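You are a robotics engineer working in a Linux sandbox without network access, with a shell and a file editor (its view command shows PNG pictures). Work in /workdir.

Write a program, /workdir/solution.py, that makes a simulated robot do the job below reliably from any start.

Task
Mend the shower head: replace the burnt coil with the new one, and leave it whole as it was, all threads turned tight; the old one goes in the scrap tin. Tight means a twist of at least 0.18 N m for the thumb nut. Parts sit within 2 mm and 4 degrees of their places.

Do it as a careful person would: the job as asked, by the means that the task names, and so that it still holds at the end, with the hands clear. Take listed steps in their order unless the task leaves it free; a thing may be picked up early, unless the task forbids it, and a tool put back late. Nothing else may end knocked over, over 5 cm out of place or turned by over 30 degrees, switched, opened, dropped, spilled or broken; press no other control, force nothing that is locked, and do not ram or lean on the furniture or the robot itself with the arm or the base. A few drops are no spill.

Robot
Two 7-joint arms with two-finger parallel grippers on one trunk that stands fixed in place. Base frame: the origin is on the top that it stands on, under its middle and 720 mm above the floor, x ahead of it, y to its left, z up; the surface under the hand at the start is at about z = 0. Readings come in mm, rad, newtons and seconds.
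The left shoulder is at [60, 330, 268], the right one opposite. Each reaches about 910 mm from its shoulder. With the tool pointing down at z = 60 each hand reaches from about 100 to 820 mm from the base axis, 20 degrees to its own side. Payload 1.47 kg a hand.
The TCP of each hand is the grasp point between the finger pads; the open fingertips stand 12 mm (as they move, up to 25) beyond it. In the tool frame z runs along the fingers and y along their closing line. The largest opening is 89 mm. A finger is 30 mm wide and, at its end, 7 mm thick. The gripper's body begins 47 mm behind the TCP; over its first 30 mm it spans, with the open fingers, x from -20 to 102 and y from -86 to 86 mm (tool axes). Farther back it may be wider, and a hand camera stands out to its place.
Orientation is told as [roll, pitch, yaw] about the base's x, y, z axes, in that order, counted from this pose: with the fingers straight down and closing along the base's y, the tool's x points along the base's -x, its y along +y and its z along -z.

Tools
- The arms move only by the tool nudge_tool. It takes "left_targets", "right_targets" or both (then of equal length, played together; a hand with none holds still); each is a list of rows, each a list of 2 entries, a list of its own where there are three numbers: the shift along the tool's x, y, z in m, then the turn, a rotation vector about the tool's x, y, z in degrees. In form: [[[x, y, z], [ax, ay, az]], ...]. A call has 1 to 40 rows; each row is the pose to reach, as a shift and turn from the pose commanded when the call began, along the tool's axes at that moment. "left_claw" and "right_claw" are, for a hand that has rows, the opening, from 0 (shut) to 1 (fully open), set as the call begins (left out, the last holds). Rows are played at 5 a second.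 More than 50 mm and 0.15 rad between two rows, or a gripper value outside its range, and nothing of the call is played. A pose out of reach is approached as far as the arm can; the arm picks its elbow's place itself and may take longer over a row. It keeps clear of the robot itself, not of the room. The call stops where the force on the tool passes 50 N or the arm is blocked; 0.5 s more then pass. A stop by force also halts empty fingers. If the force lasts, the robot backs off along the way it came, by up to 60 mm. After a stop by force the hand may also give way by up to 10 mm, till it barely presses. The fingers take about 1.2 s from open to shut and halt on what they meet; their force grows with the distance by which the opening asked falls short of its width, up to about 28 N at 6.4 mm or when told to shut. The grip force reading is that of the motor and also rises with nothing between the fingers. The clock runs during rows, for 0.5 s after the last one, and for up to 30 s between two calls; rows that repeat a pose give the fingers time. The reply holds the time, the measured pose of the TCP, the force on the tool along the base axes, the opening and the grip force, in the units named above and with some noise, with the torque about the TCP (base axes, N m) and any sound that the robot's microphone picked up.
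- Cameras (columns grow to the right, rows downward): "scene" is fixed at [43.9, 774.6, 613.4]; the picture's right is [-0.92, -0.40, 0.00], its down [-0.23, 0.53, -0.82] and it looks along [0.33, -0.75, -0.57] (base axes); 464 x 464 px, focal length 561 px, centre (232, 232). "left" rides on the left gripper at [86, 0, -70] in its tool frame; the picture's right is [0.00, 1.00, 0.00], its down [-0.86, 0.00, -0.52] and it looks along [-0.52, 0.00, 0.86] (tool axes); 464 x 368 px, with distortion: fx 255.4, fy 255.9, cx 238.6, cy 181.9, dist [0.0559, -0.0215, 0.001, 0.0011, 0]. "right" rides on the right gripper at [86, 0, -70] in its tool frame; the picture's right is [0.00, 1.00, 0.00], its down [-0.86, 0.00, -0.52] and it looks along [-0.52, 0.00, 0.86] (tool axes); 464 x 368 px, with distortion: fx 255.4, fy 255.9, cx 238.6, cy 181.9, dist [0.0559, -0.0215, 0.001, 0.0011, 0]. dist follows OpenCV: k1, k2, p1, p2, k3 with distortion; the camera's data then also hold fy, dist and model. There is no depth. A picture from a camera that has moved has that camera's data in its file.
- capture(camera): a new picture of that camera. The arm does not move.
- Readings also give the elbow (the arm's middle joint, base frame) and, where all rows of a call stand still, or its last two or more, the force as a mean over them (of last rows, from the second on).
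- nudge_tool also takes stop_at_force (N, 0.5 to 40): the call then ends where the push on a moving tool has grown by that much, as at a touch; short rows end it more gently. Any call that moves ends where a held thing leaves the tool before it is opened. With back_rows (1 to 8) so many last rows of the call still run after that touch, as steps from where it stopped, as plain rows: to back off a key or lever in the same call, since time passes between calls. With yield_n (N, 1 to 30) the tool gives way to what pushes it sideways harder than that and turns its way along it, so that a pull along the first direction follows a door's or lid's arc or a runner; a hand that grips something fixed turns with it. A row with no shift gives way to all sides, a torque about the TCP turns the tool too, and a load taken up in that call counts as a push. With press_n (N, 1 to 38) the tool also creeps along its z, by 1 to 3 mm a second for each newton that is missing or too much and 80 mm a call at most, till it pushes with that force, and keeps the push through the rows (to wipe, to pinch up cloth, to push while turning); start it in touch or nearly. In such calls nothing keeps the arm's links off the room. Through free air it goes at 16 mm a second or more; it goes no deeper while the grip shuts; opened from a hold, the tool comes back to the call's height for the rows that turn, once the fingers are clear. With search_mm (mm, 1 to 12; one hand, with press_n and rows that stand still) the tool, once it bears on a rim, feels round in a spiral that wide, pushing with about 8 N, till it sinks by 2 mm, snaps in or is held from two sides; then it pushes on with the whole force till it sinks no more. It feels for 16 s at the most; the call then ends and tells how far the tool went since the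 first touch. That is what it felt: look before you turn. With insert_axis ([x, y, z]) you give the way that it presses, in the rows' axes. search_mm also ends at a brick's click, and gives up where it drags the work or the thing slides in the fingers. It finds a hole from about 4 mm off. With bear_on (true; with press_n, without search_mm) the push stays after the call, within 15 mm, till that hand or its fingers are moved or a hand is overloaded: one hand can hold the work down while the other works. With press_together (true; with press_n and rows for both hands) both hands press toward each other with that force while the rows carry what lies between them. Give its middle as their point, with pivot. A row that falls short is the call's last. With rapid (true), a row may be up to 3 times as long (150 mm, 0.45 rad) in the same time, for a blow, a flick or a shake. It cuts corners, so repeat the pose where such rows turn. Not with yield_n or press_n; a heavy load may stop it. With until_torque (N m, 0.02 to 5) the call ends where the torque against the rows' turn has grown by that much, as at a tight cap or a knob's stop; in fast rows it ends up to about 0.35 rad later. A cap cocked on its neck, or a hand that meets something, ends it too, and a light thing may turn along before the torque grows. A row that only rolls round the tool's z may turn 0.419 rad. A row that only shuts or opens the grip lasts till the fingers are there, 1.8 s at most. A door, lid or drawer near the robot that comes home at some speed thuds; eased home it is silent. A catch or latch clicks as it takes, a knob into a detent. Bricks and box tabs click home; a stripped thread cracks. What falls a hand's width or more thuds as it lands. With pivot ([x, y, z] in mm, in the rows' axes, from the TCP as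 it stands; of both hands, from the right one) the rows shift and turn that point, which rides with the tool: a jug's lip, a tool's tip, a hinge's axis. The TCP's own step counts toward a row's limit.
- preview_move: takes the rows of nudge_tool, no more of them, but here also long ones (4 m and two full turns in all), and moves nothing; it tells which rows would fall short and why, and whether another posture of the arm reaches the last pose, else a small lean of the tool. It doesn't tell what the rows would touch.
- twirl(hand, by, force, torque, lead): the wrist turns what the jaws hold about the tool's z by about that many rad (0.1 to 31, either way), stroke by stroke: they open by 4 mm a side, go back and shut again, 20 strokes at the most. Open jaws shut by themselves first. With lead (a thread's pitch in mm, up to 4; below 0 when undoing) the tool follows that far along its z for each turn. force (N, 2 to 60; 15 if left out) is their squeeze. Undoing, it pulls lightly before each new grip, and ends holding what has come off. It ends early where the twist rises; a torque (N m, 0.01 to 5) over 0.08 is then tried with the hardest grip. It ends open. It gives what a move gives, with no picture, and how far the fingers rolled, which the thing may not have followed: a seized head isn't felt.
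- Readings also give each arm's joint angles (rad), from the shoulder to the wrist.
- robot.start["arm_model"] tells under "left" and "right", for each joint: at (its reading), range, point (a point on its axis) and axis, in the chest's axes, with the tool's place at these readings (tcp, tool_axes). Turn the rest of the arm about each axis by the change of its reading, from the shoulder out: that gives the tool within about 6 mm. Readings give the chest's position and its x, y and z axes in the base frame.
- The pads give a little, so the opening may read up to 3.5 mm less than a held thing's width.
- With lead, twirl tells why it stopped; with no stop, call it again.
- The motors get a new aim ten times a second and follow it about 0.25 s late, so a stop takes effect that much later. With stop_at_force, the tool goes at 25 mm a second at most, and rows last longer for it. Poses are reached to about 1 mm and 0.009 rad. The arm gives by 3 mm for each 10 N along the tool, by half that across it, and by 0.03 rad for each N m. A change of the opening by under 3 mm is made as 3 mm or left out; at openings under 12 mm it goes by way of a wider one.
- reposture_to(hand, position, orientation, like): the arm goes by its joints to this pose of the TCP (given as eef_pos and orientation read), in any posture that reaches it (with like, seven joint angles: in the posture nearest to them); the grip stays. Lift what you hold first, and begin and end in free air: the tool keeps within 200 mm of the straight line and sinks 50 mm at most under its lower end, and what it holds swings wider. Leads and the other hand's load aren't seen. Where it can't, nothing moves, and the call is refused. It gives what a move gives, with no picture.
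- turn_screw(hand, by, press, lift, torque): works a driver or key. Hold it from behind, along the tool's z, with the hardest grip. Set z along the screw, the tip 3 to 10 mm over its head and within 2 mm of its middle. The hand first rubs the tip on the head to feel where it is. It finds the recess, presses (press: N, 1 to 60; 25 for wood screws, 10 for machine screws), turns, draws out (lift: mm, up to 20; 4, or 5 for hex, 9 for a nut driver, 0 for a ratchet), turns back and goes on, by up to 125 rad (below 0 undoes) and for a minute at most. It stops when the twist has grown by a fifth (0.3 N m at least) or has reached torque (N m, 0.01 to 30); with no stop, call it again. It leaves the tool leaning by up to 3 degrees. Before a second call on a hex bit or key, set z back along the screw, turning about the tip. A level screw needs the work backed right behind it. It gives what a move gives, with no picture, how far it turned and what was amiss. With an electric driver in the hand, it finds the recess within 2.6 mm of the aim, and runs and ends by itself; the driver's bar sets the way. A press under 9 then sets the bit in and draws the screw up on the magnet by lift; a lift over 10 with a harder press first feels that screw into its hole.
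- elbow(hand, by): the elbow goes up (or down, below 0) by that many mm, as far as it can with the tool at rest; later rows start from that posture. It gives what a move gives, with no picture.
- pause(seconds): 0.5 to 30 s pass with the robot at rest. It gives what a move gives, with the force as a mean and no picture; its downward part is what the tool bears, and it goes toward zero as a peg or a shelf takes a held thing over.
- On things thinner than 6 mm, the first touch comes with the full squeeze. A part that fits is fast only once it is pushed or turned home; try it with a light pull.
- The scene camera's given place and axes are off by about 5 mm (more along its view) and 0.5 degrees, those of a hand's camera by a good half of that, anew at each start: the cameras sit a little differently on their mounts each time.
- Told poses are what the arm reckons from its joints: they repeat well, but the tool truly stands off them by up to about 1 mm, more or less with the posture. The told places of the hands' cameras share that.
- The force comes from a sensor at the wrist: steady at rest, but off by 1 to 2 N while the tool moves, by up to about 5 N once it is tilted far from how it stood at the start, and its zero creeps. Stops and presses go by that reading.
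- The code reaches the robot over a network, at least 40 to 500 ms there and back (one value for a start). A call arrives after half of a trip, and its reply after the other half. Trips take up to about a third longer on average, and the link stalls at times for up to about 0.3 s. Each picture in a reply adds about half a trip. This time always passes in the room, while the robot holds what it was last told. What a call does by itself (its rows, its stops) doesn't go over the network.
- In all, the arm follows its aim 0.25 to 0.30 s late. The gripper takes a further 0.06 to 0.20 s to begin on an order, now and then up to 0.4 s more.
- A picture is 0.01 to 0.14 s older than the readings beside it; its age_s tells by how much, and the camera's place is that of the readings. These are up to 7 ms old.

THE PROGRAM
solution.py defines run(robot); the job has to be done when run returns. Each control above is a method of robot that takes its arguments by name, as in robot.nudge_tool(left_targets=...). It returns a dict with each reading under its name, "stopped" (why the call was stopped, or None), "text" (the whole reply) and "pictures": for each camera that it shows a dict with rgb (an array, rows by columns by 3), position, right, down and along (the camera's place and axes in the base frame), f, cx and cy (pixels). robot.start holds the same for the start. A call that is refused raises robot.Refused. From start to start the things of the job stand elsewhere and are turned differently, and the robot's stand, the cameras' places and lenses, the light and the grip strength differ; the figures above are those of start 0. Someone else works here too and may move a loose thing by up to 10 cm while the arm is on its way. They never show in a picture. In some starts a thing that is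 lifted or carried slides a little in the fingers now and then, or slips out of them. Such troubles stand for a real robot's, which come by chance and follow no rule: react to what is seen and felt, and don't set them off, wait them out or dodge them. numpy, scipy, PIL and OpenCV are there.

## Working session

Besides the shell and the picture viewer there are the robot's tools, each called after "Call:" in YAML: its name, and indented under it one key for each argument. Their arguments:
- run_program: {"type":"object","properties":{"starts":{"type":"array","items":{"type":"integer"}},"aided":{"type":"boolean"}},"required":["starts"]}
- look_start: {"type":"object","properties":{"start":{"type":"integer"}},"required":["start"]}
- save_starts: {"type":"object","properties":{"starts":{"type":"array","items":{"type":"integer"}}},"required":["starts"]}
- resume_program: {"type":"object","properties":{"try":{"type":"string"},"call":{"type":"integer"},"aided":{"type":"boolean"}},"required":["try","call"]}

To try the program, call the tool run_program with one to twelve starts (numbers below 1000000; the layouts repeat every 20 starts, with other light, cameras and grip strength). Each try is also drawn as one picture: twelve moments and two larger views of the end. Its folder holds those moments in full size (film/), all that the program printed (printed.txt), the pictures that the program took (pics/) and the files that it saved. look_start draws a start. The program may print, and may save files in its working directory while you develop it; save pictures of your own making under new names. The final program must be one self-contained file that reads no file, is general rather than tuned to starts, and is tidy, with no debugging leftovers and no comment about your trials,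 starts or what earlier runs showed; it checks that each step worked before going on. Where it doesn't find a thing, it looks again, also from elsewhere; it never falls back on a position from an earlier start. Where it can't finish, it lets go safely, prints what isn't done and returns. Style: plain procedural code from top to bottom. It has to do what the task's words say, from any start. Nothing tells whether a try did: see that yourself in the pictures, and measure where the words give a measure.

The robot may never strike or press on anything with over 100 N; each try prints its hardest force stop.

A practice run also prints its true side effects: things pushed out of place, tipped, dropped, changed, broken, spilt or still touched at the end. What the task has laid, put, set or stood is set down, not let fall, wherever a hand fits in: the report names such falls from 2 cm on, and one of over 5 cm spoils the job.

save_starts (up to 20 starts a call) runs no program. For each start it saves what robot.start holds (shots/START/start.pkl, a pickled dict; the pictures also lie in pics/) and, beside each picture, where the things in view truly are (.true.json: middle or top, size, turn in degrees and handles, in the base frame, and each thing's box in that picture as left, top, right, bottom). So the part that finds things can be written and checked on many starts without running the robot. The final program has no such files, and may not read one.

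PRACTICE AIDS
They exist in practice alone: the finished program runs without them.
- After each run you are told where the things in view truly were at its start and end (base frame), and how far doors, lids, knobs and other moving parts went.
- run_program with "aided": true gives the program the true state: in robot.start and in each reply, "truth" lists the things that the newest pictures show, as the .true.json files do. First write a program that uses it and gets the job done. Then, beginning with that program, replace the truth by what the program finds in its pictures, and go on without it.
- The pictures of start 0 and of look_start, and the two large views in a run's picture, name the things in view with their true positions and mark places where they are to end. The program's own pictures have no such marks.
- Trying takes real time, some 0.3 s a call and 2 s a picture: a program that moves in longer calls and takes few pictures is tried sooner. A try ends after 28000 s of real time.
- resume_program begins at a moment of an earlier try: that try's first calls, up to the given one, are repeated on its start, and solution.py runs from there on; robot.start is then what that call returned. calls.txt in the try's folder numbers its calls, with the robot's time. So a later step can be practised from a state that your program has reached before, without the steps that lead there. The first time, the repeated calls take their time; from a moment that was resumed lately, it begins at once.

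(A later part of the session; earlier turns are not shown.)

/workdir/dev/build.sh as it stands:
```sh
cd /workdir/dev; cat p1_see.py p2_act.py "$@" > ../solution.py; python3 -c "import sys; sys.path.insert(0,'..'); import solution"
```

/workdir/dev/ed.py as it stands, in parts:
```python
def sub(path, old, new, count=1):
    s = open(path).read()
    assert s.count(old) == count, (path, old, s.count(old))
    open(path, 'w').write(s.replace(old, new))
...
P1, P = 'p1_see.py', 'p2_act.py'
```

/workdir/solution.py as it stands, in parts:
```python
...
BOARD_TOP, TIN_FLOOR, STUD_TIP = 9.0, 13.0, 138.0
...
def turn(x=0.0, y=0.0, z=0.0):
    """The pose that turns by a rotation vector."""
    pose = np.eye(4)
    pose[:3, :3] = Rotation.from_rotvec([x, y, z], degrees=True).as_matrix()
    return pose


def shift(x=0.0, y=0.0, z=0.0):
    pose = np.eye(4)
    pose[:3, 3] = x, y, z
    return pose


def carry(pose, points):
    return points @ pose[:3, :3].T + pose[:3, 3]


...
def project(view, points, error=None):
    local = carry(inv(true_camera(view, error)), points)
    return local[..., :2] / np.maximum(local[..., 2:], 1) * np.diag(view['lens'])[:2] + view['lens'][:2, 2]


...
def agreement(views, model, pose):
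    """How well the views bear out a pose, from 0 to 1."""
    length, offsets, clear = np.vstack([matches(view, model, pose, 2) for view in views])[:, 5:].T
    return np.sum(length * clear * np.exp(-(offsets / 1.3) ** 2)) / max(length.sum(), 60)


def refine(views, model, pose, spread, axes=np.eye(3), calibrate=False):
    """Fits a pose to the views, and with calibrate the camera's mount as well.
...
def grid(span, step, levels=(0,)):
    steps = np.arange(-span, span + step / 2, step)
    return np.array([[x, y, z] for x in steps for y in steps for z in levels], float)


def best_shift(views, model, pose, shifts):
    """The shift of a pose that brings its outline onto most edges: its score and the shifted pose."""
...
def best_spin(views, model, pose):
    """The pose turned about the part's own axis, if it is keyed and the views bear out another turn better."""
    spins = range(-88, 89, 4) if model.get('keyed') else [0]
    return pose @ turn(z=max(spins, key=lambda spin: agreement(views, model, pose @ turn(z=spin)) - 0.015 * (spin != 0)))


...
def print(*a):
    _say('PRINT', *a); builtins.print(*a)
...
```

```bash
cd /workdir/dev; sed -n 420,490p p1_see.py; sed -n 1,330p p2_act.py
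```

```text
def any_slant(name, middle):
    """Poses of a part that is caught at any slant with its middle at this point."""
    model = MODELS[name]
    return [shift(*middle) @ turn(z=way) @ turn(y=slant) @ turn(z=spin) @ shift(*-model['middle'])
            for slant in range(15, 180, 15) for way in np.arange(0, 360, 16 / np.sin(np.radians(slant)))
            for spin in (range(0, 180, 20) if model.get('keyed') else [0])]


def best_fit(views, model, guesses, shifts):
    fits = sorted((best_shift(views, model, guess, shifts) for guess in guesses), key=lambda fit: -fit[0])
    fits = [refine(views, model, pose, [3, 3, 3, 8, 8, 10]) for _, pose in fits[:8]]
    return max(fits, key=lambda fit: agreement(views, model, fit) + 0.02 * fit[2, 2])


def fit_near(views, name, place, shifts):
    """The pose of a loose thing that lies near a place, in whatever way. None if the views don't show it."""
    model = MODELS[name]
    pose = best_fit(views, model, [shift(*place[:2]) @ way for way in resting_poses(name, False)], shifts)
    if name not in (TIN, NUT) and 0.25 < agreement(views, model, pose) < 0.5 and right_tone(views, model, pose):
        pose = best_fit(views, model, [pose] + any_slant(name, carry(pose, model['middle'])),
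                        grid(9, 3, range(-9, 13, 3)))
    level = min((0, BOARD_TOP, TIN_FLOOR), key=lambda z: abs(z - pose[2, 3]))
    if tilt(pose) < 7 and abs(pose[2, 3] - level) < 3.5:
        pose = refine(views, model, shift(*pose[:2, 3], level) @ turn(z=heading(pose)), [3, 3, 0, 0, 0, 10])
    return pose if agreement(views, model, pose) > 0.45 and right_tone(views, model, pose) else None


def follow(views, name, pose):
    """Corrects a pose that is nearly known. None if the last view doesn't show the thing there."""
    model = MODELS[name]
    spread = [3, 3, 0, 0, 0, 5 if model.get('keyed') else 0] if stands(pose) else [3, 3, 1, 2, 2, 3]
    fits = [refine(views, model, guess, spread) for guess in (pose, best_shift(views[-1:], model, pose, grid(6, 1.5))[1])]
    fits = [refine(views, model, best_spin(views, model, fit), spread) if model.get('keyed') else fit for fit in fits]
    scores = [agreement(views[-1:], model, fit) for fit in fits + [pose]]
    return (fits + [pose])[np.argmax(np.add(scores, [0.03, 0.03, 0]))] if max(scores) > 0.36 else None


def closed_head():
    """The plate with the nut on it, as one model."""
    plate = MODELS[PLATE]
    low = MODELS[NUT]['seat'] - plate['seat']
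    return shape([*plate['solids'], cylinder(14.7, low, low + 15.4)], [hole(4.1, low + 15.4)],
                 rings=plate['rings'], face=plate['face'])


def likely_heads(views):
    tiles = [shift(x, y, MODELS[PLATE]['seat']) for x in range(150, 520, 90) for y in range(-360, 361, 90)]
    return scan(views, closed_head(), [np.eye(4)], tiles)


def calibrate_on_head(views, pose):
    """Measures the head's axis and the camera's mount from views taken all round it."""
    head = closed_head()
    mount[:] = 0
    matrix, seen = [], []
    for view in views:
        rough = best_shift([view], head, pose, grid(21, 1.5, (-6, 0, 6)))[1]
        seen.append(refine([view], head, rough, [4, 4, 6, 0, 0, 0])[:3, 3] - pose[:3, 3])
        matrix.append(np.c_[np.eye(3)[:, :2], -view['camera'][:3, :3]])
    solution = np.linalg.lstsq(np.vstack(matrix), np.concatenate(seen), rcond=None)[0]
    mount[:3] = solution[2:]
    pose = refine(views, head, shift(*solution[:2]) @ pose, [3, 3, 0, 0, 0, 0], calibrate=True)
    return pose if min(agreement([view], head, pose) for view in views) > 0.42 else None


def fit_turn(views, model, pose, span):
    """Finds how a thing of known place is turned about the vertical."""
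    fits = [best_shift(views, model, pose @ turn(z=spin), grid(0, 1)) for spin in range(0, span, 3)]
    return refine(views, model, max(fits, key=lambda fit: fit[0])[1], [0.3, 0.3, 0, 0, 0, 5])


# ---------------------------------------------------------------- moving the hand
# A station is a hand pose as six numbers: x, y, z, roll, pitch, yaw, with the yaw not wrapped.

DOWN = turn(y=180)
STILL = [[0, 0, 0], [0, 0, 0]]
FULL_OPENING = 89.0
SHOULDER = np.array([60., -330.])
WORK_YAW = -95.0       # leaves the wrist room to turn both ways anywhere on the bench


class Mishap(Exception):
    """Something happened that calls for a new look and another attempt."""


def reading(name):
    return np.array(state['reply']['right_' + name], float)


def station_pose(station):
    pose = shift(*station[:3])
    pose[:3, :3] = Rotation.from_euler('xyz', station[3:], degrees=True).as_matrix()
    return pose @ DOWN


def middle_yaw(pose):
    """The yaw that puts the wrist in the middle of its range, with the hand at this place."""
    x, y = pose[:2, 3] - SHOULDER
    return np.degrees(np.arctan2(y, x)) - 180


def station_of(pose, near=None):
    near = middle_yaw(pose) if near is None else near
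    roll, pitch, yaw = Rotation.from_matrix((pose @ DOWN)[:3, :3]).as_euler('xyz', degrees=True)
    return np.r_[pose[:3, 3], roll, pitch, near + (yaw - near + 180) % 360 - 180]


def hand():
    return station_pose(np.r_[reading('eef_pos'), np.degrees(reading('orientation'))])


def here():
    return station_of(hand(), middle_yaw(hand()) - np.degrees(reading('joint angles')[6]))


def between(start, end, step, angle):
    count = int(max(norm((end - start)[:3]) / step, norm((end - start)[3:]) / angle)) + 1
    return [start + (end - start) * (k + 1) / count for k in range(count)]


def rows_from(start, stations):
    rows = []
    for station in stations:
        move = inv(start) @ station_pose(station)
        rotation = Rotation.from_matrix(move[:3, :3]).as_rotvec(degrees=True)
        if rows and norm(rotation - rows[-1][1]) > 180:      # past half a turn
            rotation *= 1 - 360 / norm(rotation)
        rows.append([(move[:3, 3] / 1000).tolist(), rotation.tolist()])
    return rows


def gripping(name):
    return -6 < reading('opening') - MODELS[name]['width'] < 9


def nudge(rows, **options):
    """Plays rows with the right hand. Returns why the call was stopped, if it was."""
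    state['reply'] = state['robot'].nudge_tool(right_targets=rows, **options)
    state['snapped'] |= 'heard: snap' in state['reply']['text']
    name = state['held']
    if name and not gripping(name):
        state['held'] = None
        raise Mishap(f'the {name} slipped out of the fingers')
    return state['reply']['stopped']


def move(station, step=40.0, **options):
    """Moves along a straight line. Returns why it stopped on the way, if it did."""
    for _ in range(len(between(here(), station, step, 7.5)) // 22 + 2):
        stations = between(here(), station, step, 7.5)
        stopped = nudge(rows_from(hand(), stations[:22]), **options)
        if stopped or (len(stations) <= 22 and norm((here() - station)[:3]) < 4):
            return stopped
    return 'the arm fell short'


def move_freely(station, step=40.0, **options):
    stopped = move(station, step, **options)
    if stopped:
        raise Mishap(stopped)


def move_up(distance, step=40.0, **options):
    return move(here() + [0, 0, distance, 0, 0, 0], step, **options)


def settle(pose):
    """Brings the hand onto a nearby pose as exactly as the arm will."""
    for _ in range(4):
        off = inv(hand()) @ pose
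        if norm(off[:2, 3]) < 0.45 and abs(off[2, 3]) < 1 and tilt(off) < 0.6 and abs(heading(off)) < 0.8:
            return
        move_freely(station_of(pose, here()[5]), 10)


def set_jaws(opening):
    if opening:
        state['held'] = None
    nudge([STILL], right_claw=min(opening / FULL_OPENING, 1))


def press(force, **options):
    """Pushes straight down with this force, and eases off again."""
    down = (-hand()[2, :3]).tolist()
    nudge([STILL] * 10, press_n=force, insert_axis=down, **(options or dict(yield_n=2)))
    nudge([STILL] * 8, press_n=1, insert_axis=down, yield_n=1)


def look():
    picture = state['robot'].capture(camera='right')['pictures']['right']
    return prepare(picture, camera_pose(picture) @ state['camera_to_tool'], reading('opening'))


# ---------------------------------------------------------------- keeping clear

def hand_points(opening):
    """Points on the hand and the wrist in the tool frame, each with the room that it needs."""
    points = [(x, side * (opening / 2 + out), z, room) for side in (-1, 1) for x in range(-15, 16, 5)
              for out, z, room in ((0, 25, 0.5), (7, 25, 0.5), (9, 12, 3), (14, 0, 4), (22, -15, 5), (32, -30, 6))]
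    points += [(x, y, z, 9) for x in np.linspace(-20, 102, 9) for y in np.linspace(-86, 86, 11) for z in (-47, -77)]
    points += [(x, y, -115, 12) for x in np.linspace(-45, 110, 7) for y in (-50, -25, 0, 25, 50)]
    points += [(radius * np.cos(a), radius * np.sin(a), z, room) for a in np.arange(8) * np.pi / 4
               for radius, z, room in ((55, -150, 12), (55, -200, 12), (76, -247, 60))]
    return np.array(points, float)


def distances(points, skip=(), ground=True):
    """How far each point is from the nearest known thing, near enough."""
    groups = [(MODELS[name]['solids'], pose) for name, pose in poses.items() if name not in skip]
    groups.append((STANDS, np.eye(4)))
    if VICE in poses:
        groups.append(([LEAFLET, BOARD] if ground else [LEAFLET], poses[VICE]))
    nearest = points[:, 2].copy() if ground else np.full(len(points), np.inf)
    for solids, pose in groups:
        local = carry(inv(pose), points)
        for solid in solids:
            nearest = np.minimum(nearest, (local @ solid['planes'][:, :3].T - solid['planes'][:, 3]).max(1))
    return nearest


def has_room(pose, points, skip=()):
    return np.all(distances(carry(pose, points[:, :3]), skip) > points[:, 3])


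def route(end, opening):
    """Stations that lead straight to the end, or else up, across at the lowest clear height, and down."""
    points = hand_points(opening) + [0, 0, 0, 8]
    if state['held']:
        load = carry(state['grip'], MODELS[state['held']]['corners'])
        points = np.vstack([points, np.c_[load, np.full(len(load), 14)]])
    start = here()
    if all(has_room(station_pose(station), points) for station in [start] + between(start, end, 25, 12)):
        return [start, end]
    for z in max(start[2], end[2]) + np.arange(0, 260, 12):
        first, second = np.r_[start[:2], z, start[3:]], np.r_[end[:2], z, end[3:]]
        if all(has_room(station_pose(station), points) for station in between(first, second, 25, 12)):
            return [first, second, end]
    return None


def within_reach(stations):
    path = [here()]
    for station in stations:
        path += between(path[-1], station, 150, 40)
    reply = state['robot'].preview_move(right_targets=rows_from(hand(), path[1:41]))
    return 'fall short' not in reply['text']


def can_serve(pose, hover, opening, skip=()):
    """Whether the hand has room at a pose and gets there by way of the hover pose."""
    if abs(station_of(pose)[5] - middle_yaw(pose)) > 160 or not has_room(pose, hand_points(opening), skip):
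        return False
    way = route(station_of(hover), opening)
    return bool(way) and within_reach(way + [station_of(pose, way[-1][5])])


def travel(pose, opening=None):
    """Goes to a pose in free air, setting the jaws on the way if an opening is given."""
    way = route(station_of(pose), max(opening or 0, reading('opening')))
    if way is None:
        raise Mishap('there is no clear way for the hand')
    for station in way:
        claw = dict(right_claw=min(opening / FULL_OPENING, 1)) if opening and station is not way[0] else {}
        if claw or np.abs(station - here()).max() > 3:
            move_freely(station, **claw)
            opening = None if claw else opening


# ---------------------------------------------------------------- looking for things

SURVEYS = ([(340, -130, 380, 0, 22, 0), (340, 130, 380, 0, 22, 0)],
           [(280, 220, 320, 0, 0, -150), (280, 0, 320, 0, 0, -180), (300, -220, 320, 0, 0, -180)],
           [(340, -300, 340, 0, 22, -90), (340, -50, 340, 0, 22, -90), (340, 200, 340, 0, 22, -90)])


def views_from(stations, count=None):
    """Pictures from those of these stations that the hand can get to."""
    views = []
    for station in stations:
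        pose = station_pose(station)
        if len(views) != count and can_serve(pose, pose, FULL_OPENING):
            travel(pose, FULL_OPENING)
            views.append(look())
    return views


def look_round(place, z):
    """Two close pictures of a place, from different sides."""
    yaws = sorted(range(-270, 31, 60), key=lambda yaw: abs(yaw - WORK_YAW) + abs(yaw - here()[5]) / 2)
    return views_from([(*place[:2], height, 0, 0, yaw) for height in (z, z + 60, z + 120) for yaw in yaws], 2)


def seat_of(name):
    """A part's pose in the mounted head. The coil's pins stand along the vice."""
    return poses[VICE] @ shift(z=MODELS[name]['seat']) @ turn(z=90 if MODELS[name].get('keyed') else 0)


def on_stud(name):
    return name in poses and norm((poses[name] - poses[VICE])[:2, 3]) < 5


def see_on_stud(name):
    """The pose of a part that sits anywhere on the stud, or None."""
    model = MODELS[name]
    views = look_round(poses[VICE][:2, 3], 190)
    if len(views) < 2:
        return None
    rises = np.outer(np.arange(-1, STUD_TIP - model['entry'] - model['seat'] + 2), UP)
    fits = [best_shift(views, model, seat_of(name) @ turn(z=spin), rises)
            for spin in (range(0, 180, 6) if model.get('keyed') else [0])]
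    pose = refine(views, model, max(fits, key=lambda fit: fit[0])[1], [0.5, 0.5, 1, 0, 0, 5])
    return pose if agreement(views, model, pose) > 0.36 and right_tone(views, model, pose) else None


def see_on_bench(name, overview):
    """Looks closely where the overview suggests a loose thing. Returns its pose, or None."""
    for place in likely_places(overview, name)[:3] if overview else []:
        views = look_round(place, 150)
        pose = fit_near(views, name, place, grid(15, 2.5, (0, BOARD_TOP))) if len(views) == 2 else None
        if pose is not None:
            return pose
    return None


def see_on_head(name):
    """The pose of a part that has fallen onto or into the head, or None."""
    views = look_round(poses[VICE][:2, 3], 190)
    return fit_near(views, name, poses[VICE][:3, 3], grid(45, 3.75, range(59, 117, 4))) if len(views) == 2 else None


def find(name, overview=()):
    """Looks for a loose thing till it is found: on the bench from several sides, on the stud and on the head."""
    poses.pop(name, None)
    lost_over_head = not overview and name != TIN and norm((hand() - poses[VICE])[:2, 3]) < 30
    pose = see_on_stud(name) if lost_over_head else see_on_bench(name, overview)
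    for stations in SURVEYS:
        if pose is None:
            pose = see_on_bench(name, views_from(stations))
    if pose is None and name != TIN:
        pose = see_on_stud(name)
    if pose is None and name != TIN:
        pose = see_on_head(name)
    if pose is None:
        raise Failed(f'the {name} was not found')
    poses[name] = pose


def find_head():
    """Finds the head in its vice and calibrates the camera on its nozzles. Returns views of the bench."""
    for stations in SURVEYS:
        mount[:] = 0
        overview = views_from(stations)
        for guess in likely_heads(overview)[:2] if overview else []:
            views = views_from([(*guess[:2, 3], z, 0, 0, yaw)
                                for z, yaw in ((260, -20), (175, -20), (200, -110), (175, -200), (260, -200))])
            pose = calibrate_on_head(views, guess) if len(views) > 3 else None
            if pose is not None:
                poses[VICE] = fit_turn(views, MODELS[VICE], shift(*pose[:2, 3]), 360)
                poses[VICE][:2, 3] = pose[:2, 3]
                poses.update({name: seat_of(name) for name in (NUT, PLATE, CHAMBER, BURNT)})
                return overview
    raise Failed('the shower head was not found')


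# ---------------------------------------------------------------- picking up and setting down

def jaw_opening(name):
    return MODELS[name]['width'] + 19


def end_grips(name, pose):
    """Hand poses that take a part from its top along its axis, best first.

    A coil has ten flats and is taken by two of them, with the long side of its foot to the camera.
    """
    model = MODELS[name]
    spins = range(0, 360, 36 if model.get('keyed') else 15)
    grips = [pose @ shift(z=model['hold']) @ turn(z=spin) @ DOWN for spin in spins]
    costs = [abs(station_of(grip)[5] - WORK_YAW) + (8 * abs(spin % 180 - 90) if model.get('keyed') else 0)
             for spin, grip in zip(spins, grips)]
    return [grips[k] for k in np.argsort(costs)]


def leaning_ways(pose):
    """Roll, pitch and yaw of a hand that leans as far over as it can at this place, with the wrist well up."""
    return [(0, 48, middle_yaw(pose) - aside) for aside in (75, 60, 90)]


def side_grips(name, pose):
    """Hand poses that take a part across its axis.

    The first one leans so that it can stand a lying part up, or lay down one that stands on its head.
    """
    model = MODELS[name]
    if tilt(pose) > 135:
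        spot, ways = carry(pose, model['middle'] / 2), leaning_ways(pose)
    else:
        top = np.degrees(np.arctan2(pose[1, 2], pose[0, 2]))
        spot = carry(pose, UP * max(1.5 * model['middle'][2], 22))
```

```bash
cd /workdir/dev; sed -n 330,770p p2_act.py
```

```text
        spot = carry(pose, UP * max(1.5 * model['middle'][2], 22))
        ways = [(0, -25, top + 180), (0, 0, top + 180), (0, 0, top), (0, 25, top), (0, -25, top), (0, 25, top + 180)]
        ways += [(roll, 0, yaw) for roll in (-18, 18) for yaw in (top + 180, top)]
    return [station_pose([*spot, roll, pitch, yaw])
            @ shift(z=model['width'] / 2 - (37 if roll else 33 if pitch else 29)) for roll, pitch, yaw in ways]


def length_grips(name, pose):
    """Hand poses that take a lying part by its two ends, the steepest first."""
    grips = [pose @ shift(*MODELS[name]['middle']) @ turn(z=spin) @ turn(x=side) @ shift(z=-back)
             for back in (16, 27) for spin in range(0, 360, 15) for side in (-90, 90)]
    return sorted((grip for grip in grips if tilt(grip) > 145), key=lambda grip: -tilt(grip) // 15)


def choose_grip(name, pose):
    """The best hand pose for taking a part as it stands, leans or lies."""
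    grips = end_grips(name, pose) if tilt(pose) < 50 else []
    grips += side_grips(name, pose) if tilt(pose) > 10 and name != PLATE else []
    grips += length_grips(name, pose) if name not in (PLATE, NUT) else []
    for grip in grips:
        blocked = any(norm((grip - other)[:3, 3]) < 8 and norm((grip - other)[:3, :3]) < 0.4
                      for other in state['blocked'])
        if not blocked and can_serve(grip, grip @ shift(z=-85), jaw_opening(name), [name]):
            return grip
    raise Failed(f'the hand cannot get at the {name}')


def fit_in_hand(view, name, grip):
    """Where a view shows the held part in the tool frame, allowing for a slide or a swing."""
    model, tool = MODELS[name], view['tool']
    slides = grid(12, 1.5)[:, [0, 2, 1]] @ tool[:3, :3].T
    fits = [tool @ grip] + [best_shift([view], model, tool @ shift(z=15) @ turn(y=swing) @ shift(z=-15) @ grip,
                                       slides)[1] for swing in (-24, -16, -8, 0, 8, 16, 24)]
    fits = [refine([view], model, fit, [2, 0.2, 2, 0.3, 3, 2], tool[:3, :3]) for fit in fits]
    scores = np.array([agreement([view], model, fit) for fit in fits])
    scores[0] += 0.04
    fit = best_spin([view], model, fits[scores.argmax()])
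    fit = refine([view], model, fit, [2, 0.2, 2, 0.3, 3, 2], tool[:3, :3]) if model.get('keyed') else fit
    return inv(tool) @ fit, scores.max()


def grasp(name):
    """Closes the jaws on a part, watching on the way down that it is still there."""
    pose = poses[name]
    grip = inv(pose) @ choose_grip(name, pose)
    travel(pose @ grip @ shift(z=-85), jaw_opening(name))
    views = []
    for back, step in ((40, 15), (0, 5), (0, None)):
        views.append(look())
        pose = follow(views, name, pose)
        if pose is None:
            del poses[name]
            raise Mishap(f'the {name} is not where it was')
        if step and move(station_of(pose @ grip @ shift(z=-back), here()[5]), step, stop_at_force=6):
            state['blocked'].append(pose @ grip)
            raise Mishap(f'the hand met something on its way to the {name}')
    settle(pose @ grip)
    set_jaws(0)
    view = look()
    pose = follow([view], name, pose)
    del poses[name]
    if pose is None or not gripping(name):
        raise Mishap(f'the jaws did not get the {name}')
    grip = inv(view['tool']) @ pose
    state.update(held=name, grip=grip, seen=fit_in_hand(view, name, grip)[0])


def check_grip():
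    """Looks whether the held part has slid in the fingers, and if so allows for it."""
    name = state['held']
    seen, score = fit_in_hand(look(), name, state['seen'])
    slide, middle = seen @ inv(state['seen']), carry(state['seen'], MODELS[name]['middle'])
    x, _, z = carry(slide, middle) - middle
    if abs(x) < 3 and Rotation.from_matrix(slide[:3, :3]).magnitude() < np.radians(7):
        slide = shift(z=x + z if abs(x + z) > 1 else 0)      # a small change along the line of sight means nothing
    if score > 0.3:
        state.update(grip=slide @ state['grip'], seen=slide @ state['seen'])


def hand_for(target):
    return target @ inv(state['grip'])


def height_over(target):
    """How far the held part is above a pose."""
    return (hand() @ state['grip'] - target)[2, 3]


def bring(targets, above):
    """Carries the held part over the first of these poses that the hand can serve, and returns that pose."""
    opening = jaw_opening(state['held'])
    for target in targets:
        if can_serve(hand_for(target), shift(z=above) @ hand_for(target), opening):
            travel(shift(z=above) @ hand_for(target))
            check_grip()
            settle(shift(z=above) @ hand_for(target))
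            return target
    raise Failed(f'the hand cannot bring the {state["held"]} to its place')


def lower_to(target, below=6.0):
    """Lowers the held part till it touches, slowly near the target. Returns its height over the target."""
    if height_over(target) > 12 and move_up(9 - height_over(target), 5, stop_at_force=4):
        return height_over(target)
    move_up(-below - height_over(target), 1.5, stop_at_force=3)
    return height_over(target)


def let_go(level):
    """Opens the jaws on a part that rests at this level, and lifts the hand clear of it."""
    name, pose = state['held'], hand() @ state['grip']
    poses[name] = shift(*pose[:2, 3], level) @ turn(z=heading(pose)) if tilt(pose) < 25 else pose
    set_jaws(jaw_opening(name))
    move_freely(here() + [0, 0, 55, 0, 0, 0], 20)


def set_down(target):
    """Lowers the held part onto its place, lets go, and looks that it stays there."""
    name = state['held']
    if lower_to(target) > 8 and lower_to(target) > 8:
        state['taken'].append(target)
        raise Mishap(f'something is in the way under the {name}')
    let_go(carry(target, MODELS[name]['corners'])[:, 2].min())
    if follow([look()], name, poses[name]) is None:
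        del poses[name]
        raise Mishap(f'the {name} is not seen where it was set down')


def free_places(name, room):
    """Places on the board with this much room round the part, those near the head first."""
    radius = norm(MODELS[name]['corners'][:, :2], axis=1).max()
    low, high = BOARD['corners'].min(0) + radius + 10, BOARD['corners'].max(0) - radius - 10
    places = np.array([[x, y, BOARD_TOP] for x in np.arange(low[0], high[0], 12) for y in np.arange(low[1], high[1], 12)])
    places = carry(poses[VICE], places[np.argsort(norm(places, axis=1))])
    gaps = np.min([distances(places + z * UP, ground=False) for z in (5, 30)]
                  + [norm(places - pose[:3, 3], axis=1) - 20 for pose in [*poses.values(), *state['taken']]], 0)
    return places[gaps > radius + room]


def upright_at(place, yaws):
    """Standing poses of the held part at a place, for these yaws of the hand."""
    return [shift(*place) @ turn(z=yaw - station_of(inv(state['grip']))[5]) for yaw in yaws]


def tipped_up(name, places):
    """Poses at these places from which the held part rocks onto its foot when it is let go."""
    targets = [shift(*place) @ resting(name, station_pose([0, 0, 0, *way]) @ state['grip'])
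               for place in places for way in leaning_ways(shift(*place))]
    return [target for target in targets if tilt(target) < 23]


def laid_out(name, places):
    """Lying poses of the held part at these places from which the next grip can stand it up."""
    lying = resting(name, min((turn(y=pitch) @ DOWN @ state['grip'] for pitch in sorted(range(-25, 26), key=abs)),
                              key=lambda pose: round(abs(pose[2, 2]), 1)))
    top = np.degrees(np.arctan2(lying[1, 2], lying[0, 2]))
    targets = [shift(*place) @ turn(z=way - top) @ lying for way in (135, 180, 90, -90) for place in places]
    return [target for target in targets if has_room(side_grips(name, target)[0], hand_points(FULL_OPENING))]


def park():
    """Stands the held part on a free place of the board or, from a grip that cannot, lays it there."""
    name = state['held']
    if tilt(state['grip']) > 150:
        targets = [target for room in (50, 30, 12) for yaws in ([-90], [-45, -150])
                   for place in free_places(name, room) for target in upright_at(place, yaws)]
    else:
        places = [place for room in (50, 25) for place in free_places(name, room)[::3]]
        targets = tipped_up(name, places) + laid_out(name, places)
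    set_down(bring(targets, 25))


def pick_up(name):
    """Takes a part and lifts it free. Returns whether it stood upright, so that it is now held true."""
    if name not in poses:
        find(name)
    upright, mounted = stands(poses[name]), on_stud(name)
    grasp(name)
    if mounted:
        take_off_stud(name)
    else:
        move_freely(here() + [0, 0, 25, 0, 0, 0], 10)
    return upright


# ---------------------------------------------------------------- work on the stud

def wind_back(way):
    """Sets the open jaws round the nut, true on the stud's axis, with the wrist ready to turn this way."""
    grip = seat_of(NUT) @ shift(z=MODELS[NUT]['hold'])
    rise = np.clip(here()[2] - grip[2, 3], 1 + way, 7)      # the hand follows the lead even where the nut lags
    station = np.r_[grip[:3, 3] + rise * UP, 0, 0, middle_yaw(grip) + 90 * way]
    if gripping(NUT):
        set_jaws(jaw_opening(NUT))
    move_freely(station)
    settle(station_pose(station))


def twirl(way, **options):
    """Turns the nut on (1) or off (-1) by two turns. Returns why it stopped sooner, if it did."""
    state['held'] = None
    state['reply'] = state['robot'].twirl(hand='right', by=12.5 * way, force=28, lead=1.25 * way, **options)
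    if reading('opening') < 20:
        raise Mishap('the thumb nut is gone from the fingers')
    return state['reply']['stopped'] or ''


def unscrew():
    for _ in range(10):
        wind_back(-1)
        if 'come off' in twirl(-1):
            return
    raise Mishap('the thumb nut did not come off')


def tighten():
    """Turns the nut on till two spells in a row end at the full twist. Returns whether they did."""
    tight = 0
    for _ in range(12):
        wind_back(1)
        tight = tight + 1 if 'torque asked' in twirl(1, torque=0.3) else 0
        if tight == 2:
            return True
    return False


def take_off_stud(name):
    model = MODELS[name]
    if name == NUT:
        unscrew()
    state['held'] = name
    clear = shift(z=STUD_TIP - model['entry'] + 12)
    if model.get('keyed'):
        move_freely(here() + [0, 0, 16, 0, 0, 0], 2)
    move_freely(here() - [0, 0, height_over(clear), 0, 0, 0], 8)


def seat_poses(name):
    """The part's place in the head: as it was turned before, then the other turns that fit."""
    seat = seat_of(name)
    if MODELS[name].get('keyed'):
        return sorted([seat, seat @ turn(z=180)], key=lambda seat: abs(station_of(hand_for(seat))[5] - WORK_YAW))
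    return ([] if name == NUT else [seat]) + upright_at(seat[:3, 3], (-90, -135, -45))


def confirm_seated(name):
    """Looks at a part that was put in the head; it has to sit at its place."""
    pose = see_on_stud(name)
    if pose is None:
        del poses[name]
        raise Mishap(f'the {name} is not seen in the head')
    if pose[2, 3] > MODELS[name]['seat'] + 3:
        poses[name] = pose
        raise Mishap(f'the {name} sits too high')


def sink(seat):
    """Lowers the held part along the stud till it rests. A rub feels like a touch, but gives way to a push."""
    for _ in range(6):
        touch = lower_to(seat, 3) if height_over(seat) > 2 else 0
        if touch > 2:
            press(6)
        if touch <= 2 or height_over(seat) > touch - 1.5:
            return


def slide_onto_stud():
    """Slides the held part down the stud till it rests. Returns its place in the head."""
    name = state['held']
    tip = STUD_TIP - MODELS[name]['entry'] - MODELS[name]['seat']
    seat = bring(seat_poses(name), tip + 15)
    settle(shift(z=tip + 5) @ hand_for(seat))
    if lower_to(shift(z=tip) @ seat, 9) > -6:
        press(8, search_mm=5)
        if height_over(seat) > tip - 4:
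            raise Mishap(f'the {name} did not find the stud')
    sink(seat)
    return seat


def refit():
    """Puts the held chamber or plate back."""
    name, seat = state['held'], slide_onto_stud()
    if height_over(seat) > 2.5:
        raise Mishap(f'the {name} did not go all the way down')
    settle(shift(z=height_over(seat)) @ hand_for(seat))
    let_go(seat[2, 3])
    confirm_seated(name)


def plug_in():
    """Puts the held coil on its pins, turning it till they enter, and pushes it home."""
    state['snapped'] = False
    seat = slide_onto_stud()
    for spin in (0, 5, -5, 10, -10):
        if 3.5 < height_over(seat) < 10:
            check_grip()
            settle(shift(z=9) @ hand_for(seat @ turn(z=spin)))
            sink(seat)
    if height_over(seat) > 3.5:
        raise Mishap('the new coil did not find its pins')
    press(22)
    let_go(seat[2, 3])
    if not state['snapped']:      # the fingertips can push harder than the pads can hold
        set_jaws(18)
        move_up(seat[2, 3] + 36 + 25 - 3 - here()[2], 3, stop_at_force=4)
        press(38)
        move_freely(here() + [0, 0, 50, 0, 0, 0], 20)
    if not state['snapped']:
        raise Mishap('the new coil did not snap home')
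    confirm_seated(NEW)


def start_thread(top):
    """Sets the held nut on the stud's tip and turns it a little. Returns whether it then holds against a pull."""
    settle(shift(z=4) @ hand_for(top))
    lower_to(top, 4)
    nudge([[[0, 0, 0], [0, 0, angle]] for angle in range(0, 121, 8)], press_n=3, yield_n=2)
    return bool(move_up(5, 1, stop_at_force=4))


def screw_on():
    """Starts the held nut on the stud and turns it tight."""
    tip = STUD_TIP - MODELS[NUT]['seat']
    seat = bring(seat_poses(NUT), tip + 15)
    if not any(start_thread(shift(x, y, tip) @ seat) for x, y in ((0, 0), (0, 2), (0, -2), (2, 0), (-2, 0))):
        raise Mishap('the thumb nut did not take the thread')
    poses[NUT] = seat
    tight = tighten()
    move_freely(here() + [0, 0, 35, 0, 0, 0], 20)
    confirm_seated(NUT)
    if not tight:
        raise Mishap('the thumb nut did not come tight')


def scrap():
    """Sets the held coil down in the tin."""
    floor = poses[TIN][:3, 3] + (TIN_FLOOR - BOARD_TOP) * UP
    target = bring(upright_at(floor, sorted(range(-240, 41, 20), key=lambda yaw: abs(yaw - here()[5]))), 50)
    view = look()
    view['fingers'].append(block(-22, 22, -22, 22, -5, 45))
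    if follow([view], TIN, poses[TIN]) is None:
        del poses[TIN]
        raise Mishap('the scrap tin is not where it was')
    set_down(target)


def recover():
    """Frees the hand after a mishap: what it still holds is set down, and it backs away."""
    if state['held']:
        if distances(carry(hand() @ state['grip'], UP[None]), [state['held']])[0] < 60:
            move_up(60, 8)
        check_grip()
        park()
    else:
        set_jaws(max(reading('opening'), 55))
        move_up(max(0, 130 - here()[2], 40), 20)


def handle(name, deliver):
    """Picks a part up and delivers it, standing it up first if need be. After a mishap it starts anew."""
    troubled = False
    for _ in range(12):
        try:
            if troubled:
                recover()
            troubled = False
            if deliver is scrap and TIN not in poses:
                find(TIN)
            if pick_up(name):
                deliver()
                return
            park()
            if deliver is park and stands(poses[name]):
                return
        except Mishap as mishap:
            print(f'trying again: {mishap}')
            troubled = True
    raise Failed(f'the {name} could not be put in its place')


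# ---------------------------------------------------------------- the job

def get_ready():
    """Moves the left hand aside and finds everything; a new coil that lies or leans is stood up."""
    left = state['reply']
    start = np.r_[left['left_eef_pos'], np.degrees(left['left_orientation'])]
    aside = between(start, np.array([320., 500., 400., 0., 0., 0.]), 40, 7.5)
    state['reply'] = state['robot'].nudge_tool(left_targets=rows_from(station_pose(start), aside))
    overview = find_head()
    find(TIN, overview)
    find(NEW, overview)
    if not stands(poses[NEW]):
        handle(NEW, park)


def take_out_burnt_coil():
    try:
        handle(BURNT, scrap)
    except Failed:      # a coil that has slipped into the tin, out of the fingers' reach, may stay there
        if BURNT not in poses or TIN not in poses or np.any(
                np.abs(carry(inv(poses[TIN]) @ poses[BURNT], MODELS[BURNT]['middle'])) > [45, 35, 28]):
            raise


def clear_hand():
    """Lets go safely of what is still held, on a free place or else right below, and lifts the hand."""
    try:
        if state['held']:
            recover()
    except (Failed, Mishap):
        move_up(-here()[2] if state['held'] else 0, 5, stop_at_force=4)
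        set_jaws(FULL_OPENING)
    move_up(max(0, 300 - here()[2]))


def run(robot):
    state.update(robot=robot, reply=robot.start, held=None, snapped=False, taken=[], blocked=[])
    state['camera_to_tool'] = inv(camera_pose(robot.start['pictures']['right'])) @ hand()
    steps = [('find the things', get_ready),
             ('take the thumb nut off', handle, NUT, park),
             ('take the spray plate off', handle, PLATE, park),
             ('take the heating chamber off', handle, CHAMBER, park),
             ('put the burnt coil in the tin', take_out_burnt_coil),
             ('plug the new coil in', handle, NEW, plug_in),
             ('put the heating chamber back', handle, CHAMBER, refit),
             ('put the spray plate back', handle, PLATE, refit),
             ('screw the thumb nut tight', handle, NUT, screw_on)]
    try:
        while steps:
            _, action, *arguments = steps[0]
            action(*arguments)
            steps.pop(0)
        print('The shower head is mended.')
    except (Failed, Mishap, robot.Refused) as trouble:
        print(f'Stopped: {trouble}. Not done: {"; ".join(step[0] for step in steps)}.')
    try:
        clear_hand()
    except (Mishap, robot.Refused) as trouble:
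        print(f'The hand could not be cleared: {trouble}.')
```

```bash
cd /workdir/dev; cat dbg.py; cat t20.py; cat ed.py; cat last.sh
```

```text
# ================= development logging
import functools, json, pickle
np.set_printoptions(precision=1, suppress=True, linewidth=200)
LOG = dict(lines=[], depth=0, calls=0, looks=[], joints=[], truth={})
def _fmt(v):
    if isinstance(v, np.ndarray) and v.shape == (4, 4):
        return f'<{v[:3,3]} h{heading(v):.1f} t{tilt(v):.1f}>'
    if isinstance(v, (float, np.floating)): return f'{v:.2f}'
    if isinstance(v, tuple): return '(' + ','.join(_fmt(x) for x in v) + ')'
    if isinstance(v, np.ndarray) and v.size > 6: return f'[{len(v)}]'
    if isinstance(v, list): return f'[{len(v)}]'
    if isinstance(v, dict): return '{}'
    if callable(v): return v.__name__
    return str(v)[:110]
def _say(*a):
    LOG['lines'].append(f"{LOG['calls']:3d} {state['reply']['clock']:6.1f} " + ' ' * LOG['depth'] + ' '.join(str(x) for x in a))
import builtins
def print(*a):
    _say('PRINT', *a); builtins.print(*a)
def _wrap(name, before=False):
    f = globals()[name]
    @functools.wraps(f)
    def g(*a, **k):
        if before: _say('>', name, *map(_fmt, a))
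        LOG['depth'] += 1
        try: r = f(*a, **k)
        finally: LOG['depth'] -= 1
        if not before or r is not None: _say(name, *map(_fmt, a if not before else ()), '=', _fmt(r))
        if name == 'handle': pickle.dump(dict(poses=poses, mount=mount, state={k: v for k, v in state.items() if k not in ('robot', 'reply')}), open(f"state_{LOG['calls']}.pkl", 'wb'))
        if name in ('grasp',): pickle.dump(dict(poses=poses, mount=mount, state={k: v for k, v in state.items() if k not in ('robot', 'reply')}), open(f"state_{LOG['calls']}.pkl", 'wb'))
        return r
    globals()[name] = g
for _n in ('find', 'find_head', 'handle', 'grasp', 'park', 'take_off_stud', 'slide_onto_stud', 'recover', 'scrap', 'plug_in', 'screw_on', 'refit', 'bring'):
    _wrap(_n, True)
for _n in ('lower_to', 'see_on_stud', 'fit_near', 'twirl', 'calibrate_on_head'):
    _wrap(_n)
_follow = follow
def follow(views, name, pose):
    r = _follow(views, name, pose)
    t = LOG['truth'].get(name)
    _say('follow', name, _fmt(r), 'agr', _fmt(agreement(views[-1:], MODELS[name], pose if r is None else r)), '' if r is None else f'd {(r-pose)[:3,3]}', t or '')
    return r
_fih = fit_in_hand
def fit_in_hand(view, name, grip):
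    r = _fih(view, name, grip)
    d = r[0] @ inv(grip); m = carry(grip, MODELS[name]['middle'])
    _say('inhand', name, 'mid', m, 'd', carry(d, m) - m, 'rot', Rotation.from_matrix(d[:3, :3]).as_rotvec(degrees=True), 'score', _fmt(r[1]), 'op', reading('opening'), 'est', carry(view['tool'] @ r[0], MODELS[name]['middle']), LOG['truth'].get(name) or '')
    return r
class _Robot:
    def __init__(self, robot): self._r = robot; self.start = robot.start; self.Refused = robot.Refused
    def __getattr__(self, n):
        f = getattr(self._r, n)
        def g(**k):
            r = f(**k); LOG['calls'] += 1
            if n == 'capture':
                LOG['truth'] = {t['name']: (t['centre'], t['yaw'], t['tilt']) for t in r.get('truth', []) if 'centre' in t and 'yaw' in t}
                LOG['looks'].append((LOG['calls'], float(reading('opening')), mount.copy(), LOG['truth']))
            elif n == 'preview_move':
                if 'fall short' in r['text']: _say('preview', r['text'][:150].replace('\n', ' '))
            else:
                ex = [l for l in r['text'].split('\n') if not l.startswith(('left_', 'right_', 'chest', 'clock', 'right joints', 'left joints', 'stopped', 'strokes', 'stops so far')) and l.strip()]
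                j = np.degrees(r['right_joint angles']); LOG['joints'].append((LOG['calls'], *r['right_eef_pos'], *np.degrees(r['right_orientation']), *j))
                if ex or r['stopped'] or 'press_n' in k or n == 'twirl':
                    _say('.', n[:5], {a: b for a, b in k.items() if 'targets' not in a and a not in ('insert_axis', 'hand', 'lead', 'force')}, r['right_eef_pos'], 'F', r['right_ft_force'], 'op', r['right_opening'], ('touch' if 'as much as was asked' in (r['stopped'] or '') else (r['stopped'] or '')[:90]), [e[:170] for e in ex] or '')
            return r
        return g
_run = run
def run(robot):
    try: _run(_Robot(robot))
    finally:
        pickle.dump(LOG['looks'], open('looks.pkl', 'wb'))
        np.savetxt('joints.txt', LOG['joints'], fmt='%5.0f')
        open('log.txt', 'w').write('\n'.join(LOG['lines']))
        print('END clock', state['reply']['clock'], 'calls', LOG['calls'])
from t18 import *
S.state['reply']=dict(clock=0)
def case(run,call,name,place=None):
    views,tr=get(run,call,name)
    if place is None: p=pickle.load(open(f'true_{run}.pkl','rb'))
    else: p=S.fit_near(views,name,np.array(place,float),S.grid(15,2.5,(0,9)))
    return p
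ALL=(('029_start67',296,S.BURNT),('029_start72',302,S.NEW),('029_start76',216,S.NEW),('029_start63',168,S.CHAMBER,(313,-237)),('029_start78',197,S.NEW,(72,54)))
def grips(name,p):
    return [('end',g) for g in (S.end_grips(name,p) if S.tilt(p)<50 else [])]+[('side',g) for g in S.side_grips(name,p)]+[('len',g) for g in S.length_grips(name,p)]
if __name__=='__main__':
  for c in ALL:
    name=c[2]; p=case(*c); V=np.linalg.inv(S.poses[S.VICE])
    print(c[0],name,'vice frame mid',S.carry(V@p,S.MODELS[name]['middle']),'axis',(V@p)[:3,2])
    for op in (19,8):
        pts=S.hand_points(S.MODELS[name]['width']+op); out=[]
        for k,g in grips(name,p):
            d=S.distances(S.carry(g,pts[:,:3]),[name])-pts[:,3]; i=d.argmin(); out.append((round(d.min(),1),k,S.station_of(g).round(),pts[i].round(),S.carry(V@g,pts[i,:3]).round()))
        for o in sorted(out,key=lambda o:-o[0])[:2]: print('   ',op,*o)
def sub(path, old, new, count=1):
    s = open(path).read()
    assert s.count(old) == count, (path, old, s.count(old))
    open(path, 'w').write(s.replace(old, new))
def swap(path, start, end, new):
    s = open(path).read()
    a = s.index(start); b = s.index(end, a)
    open(path, 'w').write(s[:a] + new + s[b:])
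P1, P = 'p1_see.py', 'p2_act.py'
cd /workdir; date; R=$(ls -d runs/* | tail -1); echo $R; grep -v ^truth $R/printed.txt | cut -c1-${1:-170} | head -${2:-90}; cat $R/calls.txt | tail -1; F=($(ls $R/pics/*.png | grep -v 000_ | head -24)); python3 dev/mont.py pics/m1.png 4 1 ${F[@]}
```

```bash
cd /workdir/dev; cp p1_see.py p1_see_v31.py; cp p2_act.py p2_act_v31.py; bash build.sh; cd ..; awk 'length>120{print FILENAME": "FNR": "length}' solution.py; wc solution.py; python3 -m pyflakes solution.py 2>&1 | head; python3 - <<'E'
import ast,re
s=open('/workdir/solution.py').read()
t=ast.parse(s)
names=[n.name for n in t.body if isinstance(n,(ast.FunctionDef,ast.ClassDef))]
for n in t.body:
    if isinstance(n,ast.Assign):
        for x in ast.walk(n.targets[0]):
            if isinstance(x,ast.Name): names.append(x.id)
for n in names:
    c=len(re.findall(r'\b'+n+r'\b',s))
    if c<2: print('unused',n)
print(len(names))
E
grep -n -i "truth\|debug\|trial\|open(\|pickle" solution.py
```

```text
solution.py: 334: 121
solution.py: 451: 122
solution.py: 950: 122
 1257  7262 55563 solution.py
python3.13: No module named pyflakes
unused run
147
296:        trials = values + np.vstack([np.zeros(12), np.eye(12)[:free] * 0.01])
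297:        tried = [pivot @ shift(*trial[:3]) @ turn(*trial[3:6]) @ rest for trial in trials]
301:            pixels = np.array([project(view, carry(p, found[:, :3]), trial[6:]) for p, trial in zip(tried, trials)])
```

```bash
cd /workdir/dev; python3 - <<'E'
from ed import *
sub(P1, """    return pose @ turn(z=max(spins, key=lambda spin: agreement(views, model, pose @ turn(z=spin)) - 0.015 * (spin != 0)))
""", """    scores = [agreement(views, model, pose @ turn(z=spin)) - 0.015 * (spin != 0) for spin in spins]
    return pose @ turn(z=spins[np.argmax(scores)])
""")
sub(P1, """    fits = [refine(views, model, guess, spread) for guess in (pose, best_shift(views[-1:], model, pose, grid(6, 1.5))[1])]
""", """    shifted = best_shift(views[-1:], model, pose, grid(6, 1.5))[1]
    fits = [refine(views, model, guess, spread) for guess in (pose, shifted)]
""")
sub(P, """    places = np.array([[x, y, BOARD_TOP] for x in np.arange(low[0], high[0], 12) for y in np.arange(low[1], high[1], 12)])
""", """    places = np.array([[x, y, BOARD_TOP] for x in np.arange(low[0], high[0], 12)
                       for y in np.arange(low[1], high[1], 12)])
""")
sub(P1, """        trials = values + np.vstack([np.zeros(12), np.eye(12)[:free] * 0.01])
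        tried = [pivot @ shift(*trial[:3]) @ turn(*trial[3:6]) @ rest for trial in trials]
""", """        probes = values + np.vstack([np.zeros(12), np.eye(12)[:free] * 0.01])
        tried = [pivot @ shift(*probe[:3]) @ turn(*probe[3:6]) @ rest for probe in probes]
""")
sub(P1, """            pixels = np.array([project(view, carry(p, found[:, :3]), trial[6:]) for p, trial in zip(tried, trials)])
""", """            pixels = np.array([project(view, carry(p, found[:, :3]), probe[6:]) for p, probe in zip(tried, probes)])
""")
E
bash build.sh; cd ..; awk 'length>120{print FILENAME": "FNR": "length}' solution.py; md5sum solution.py; cp solution.py dev/clean_v32.py
```

```text
f4b19003f945944ca9304cb0f9891dfb  solution.py
```

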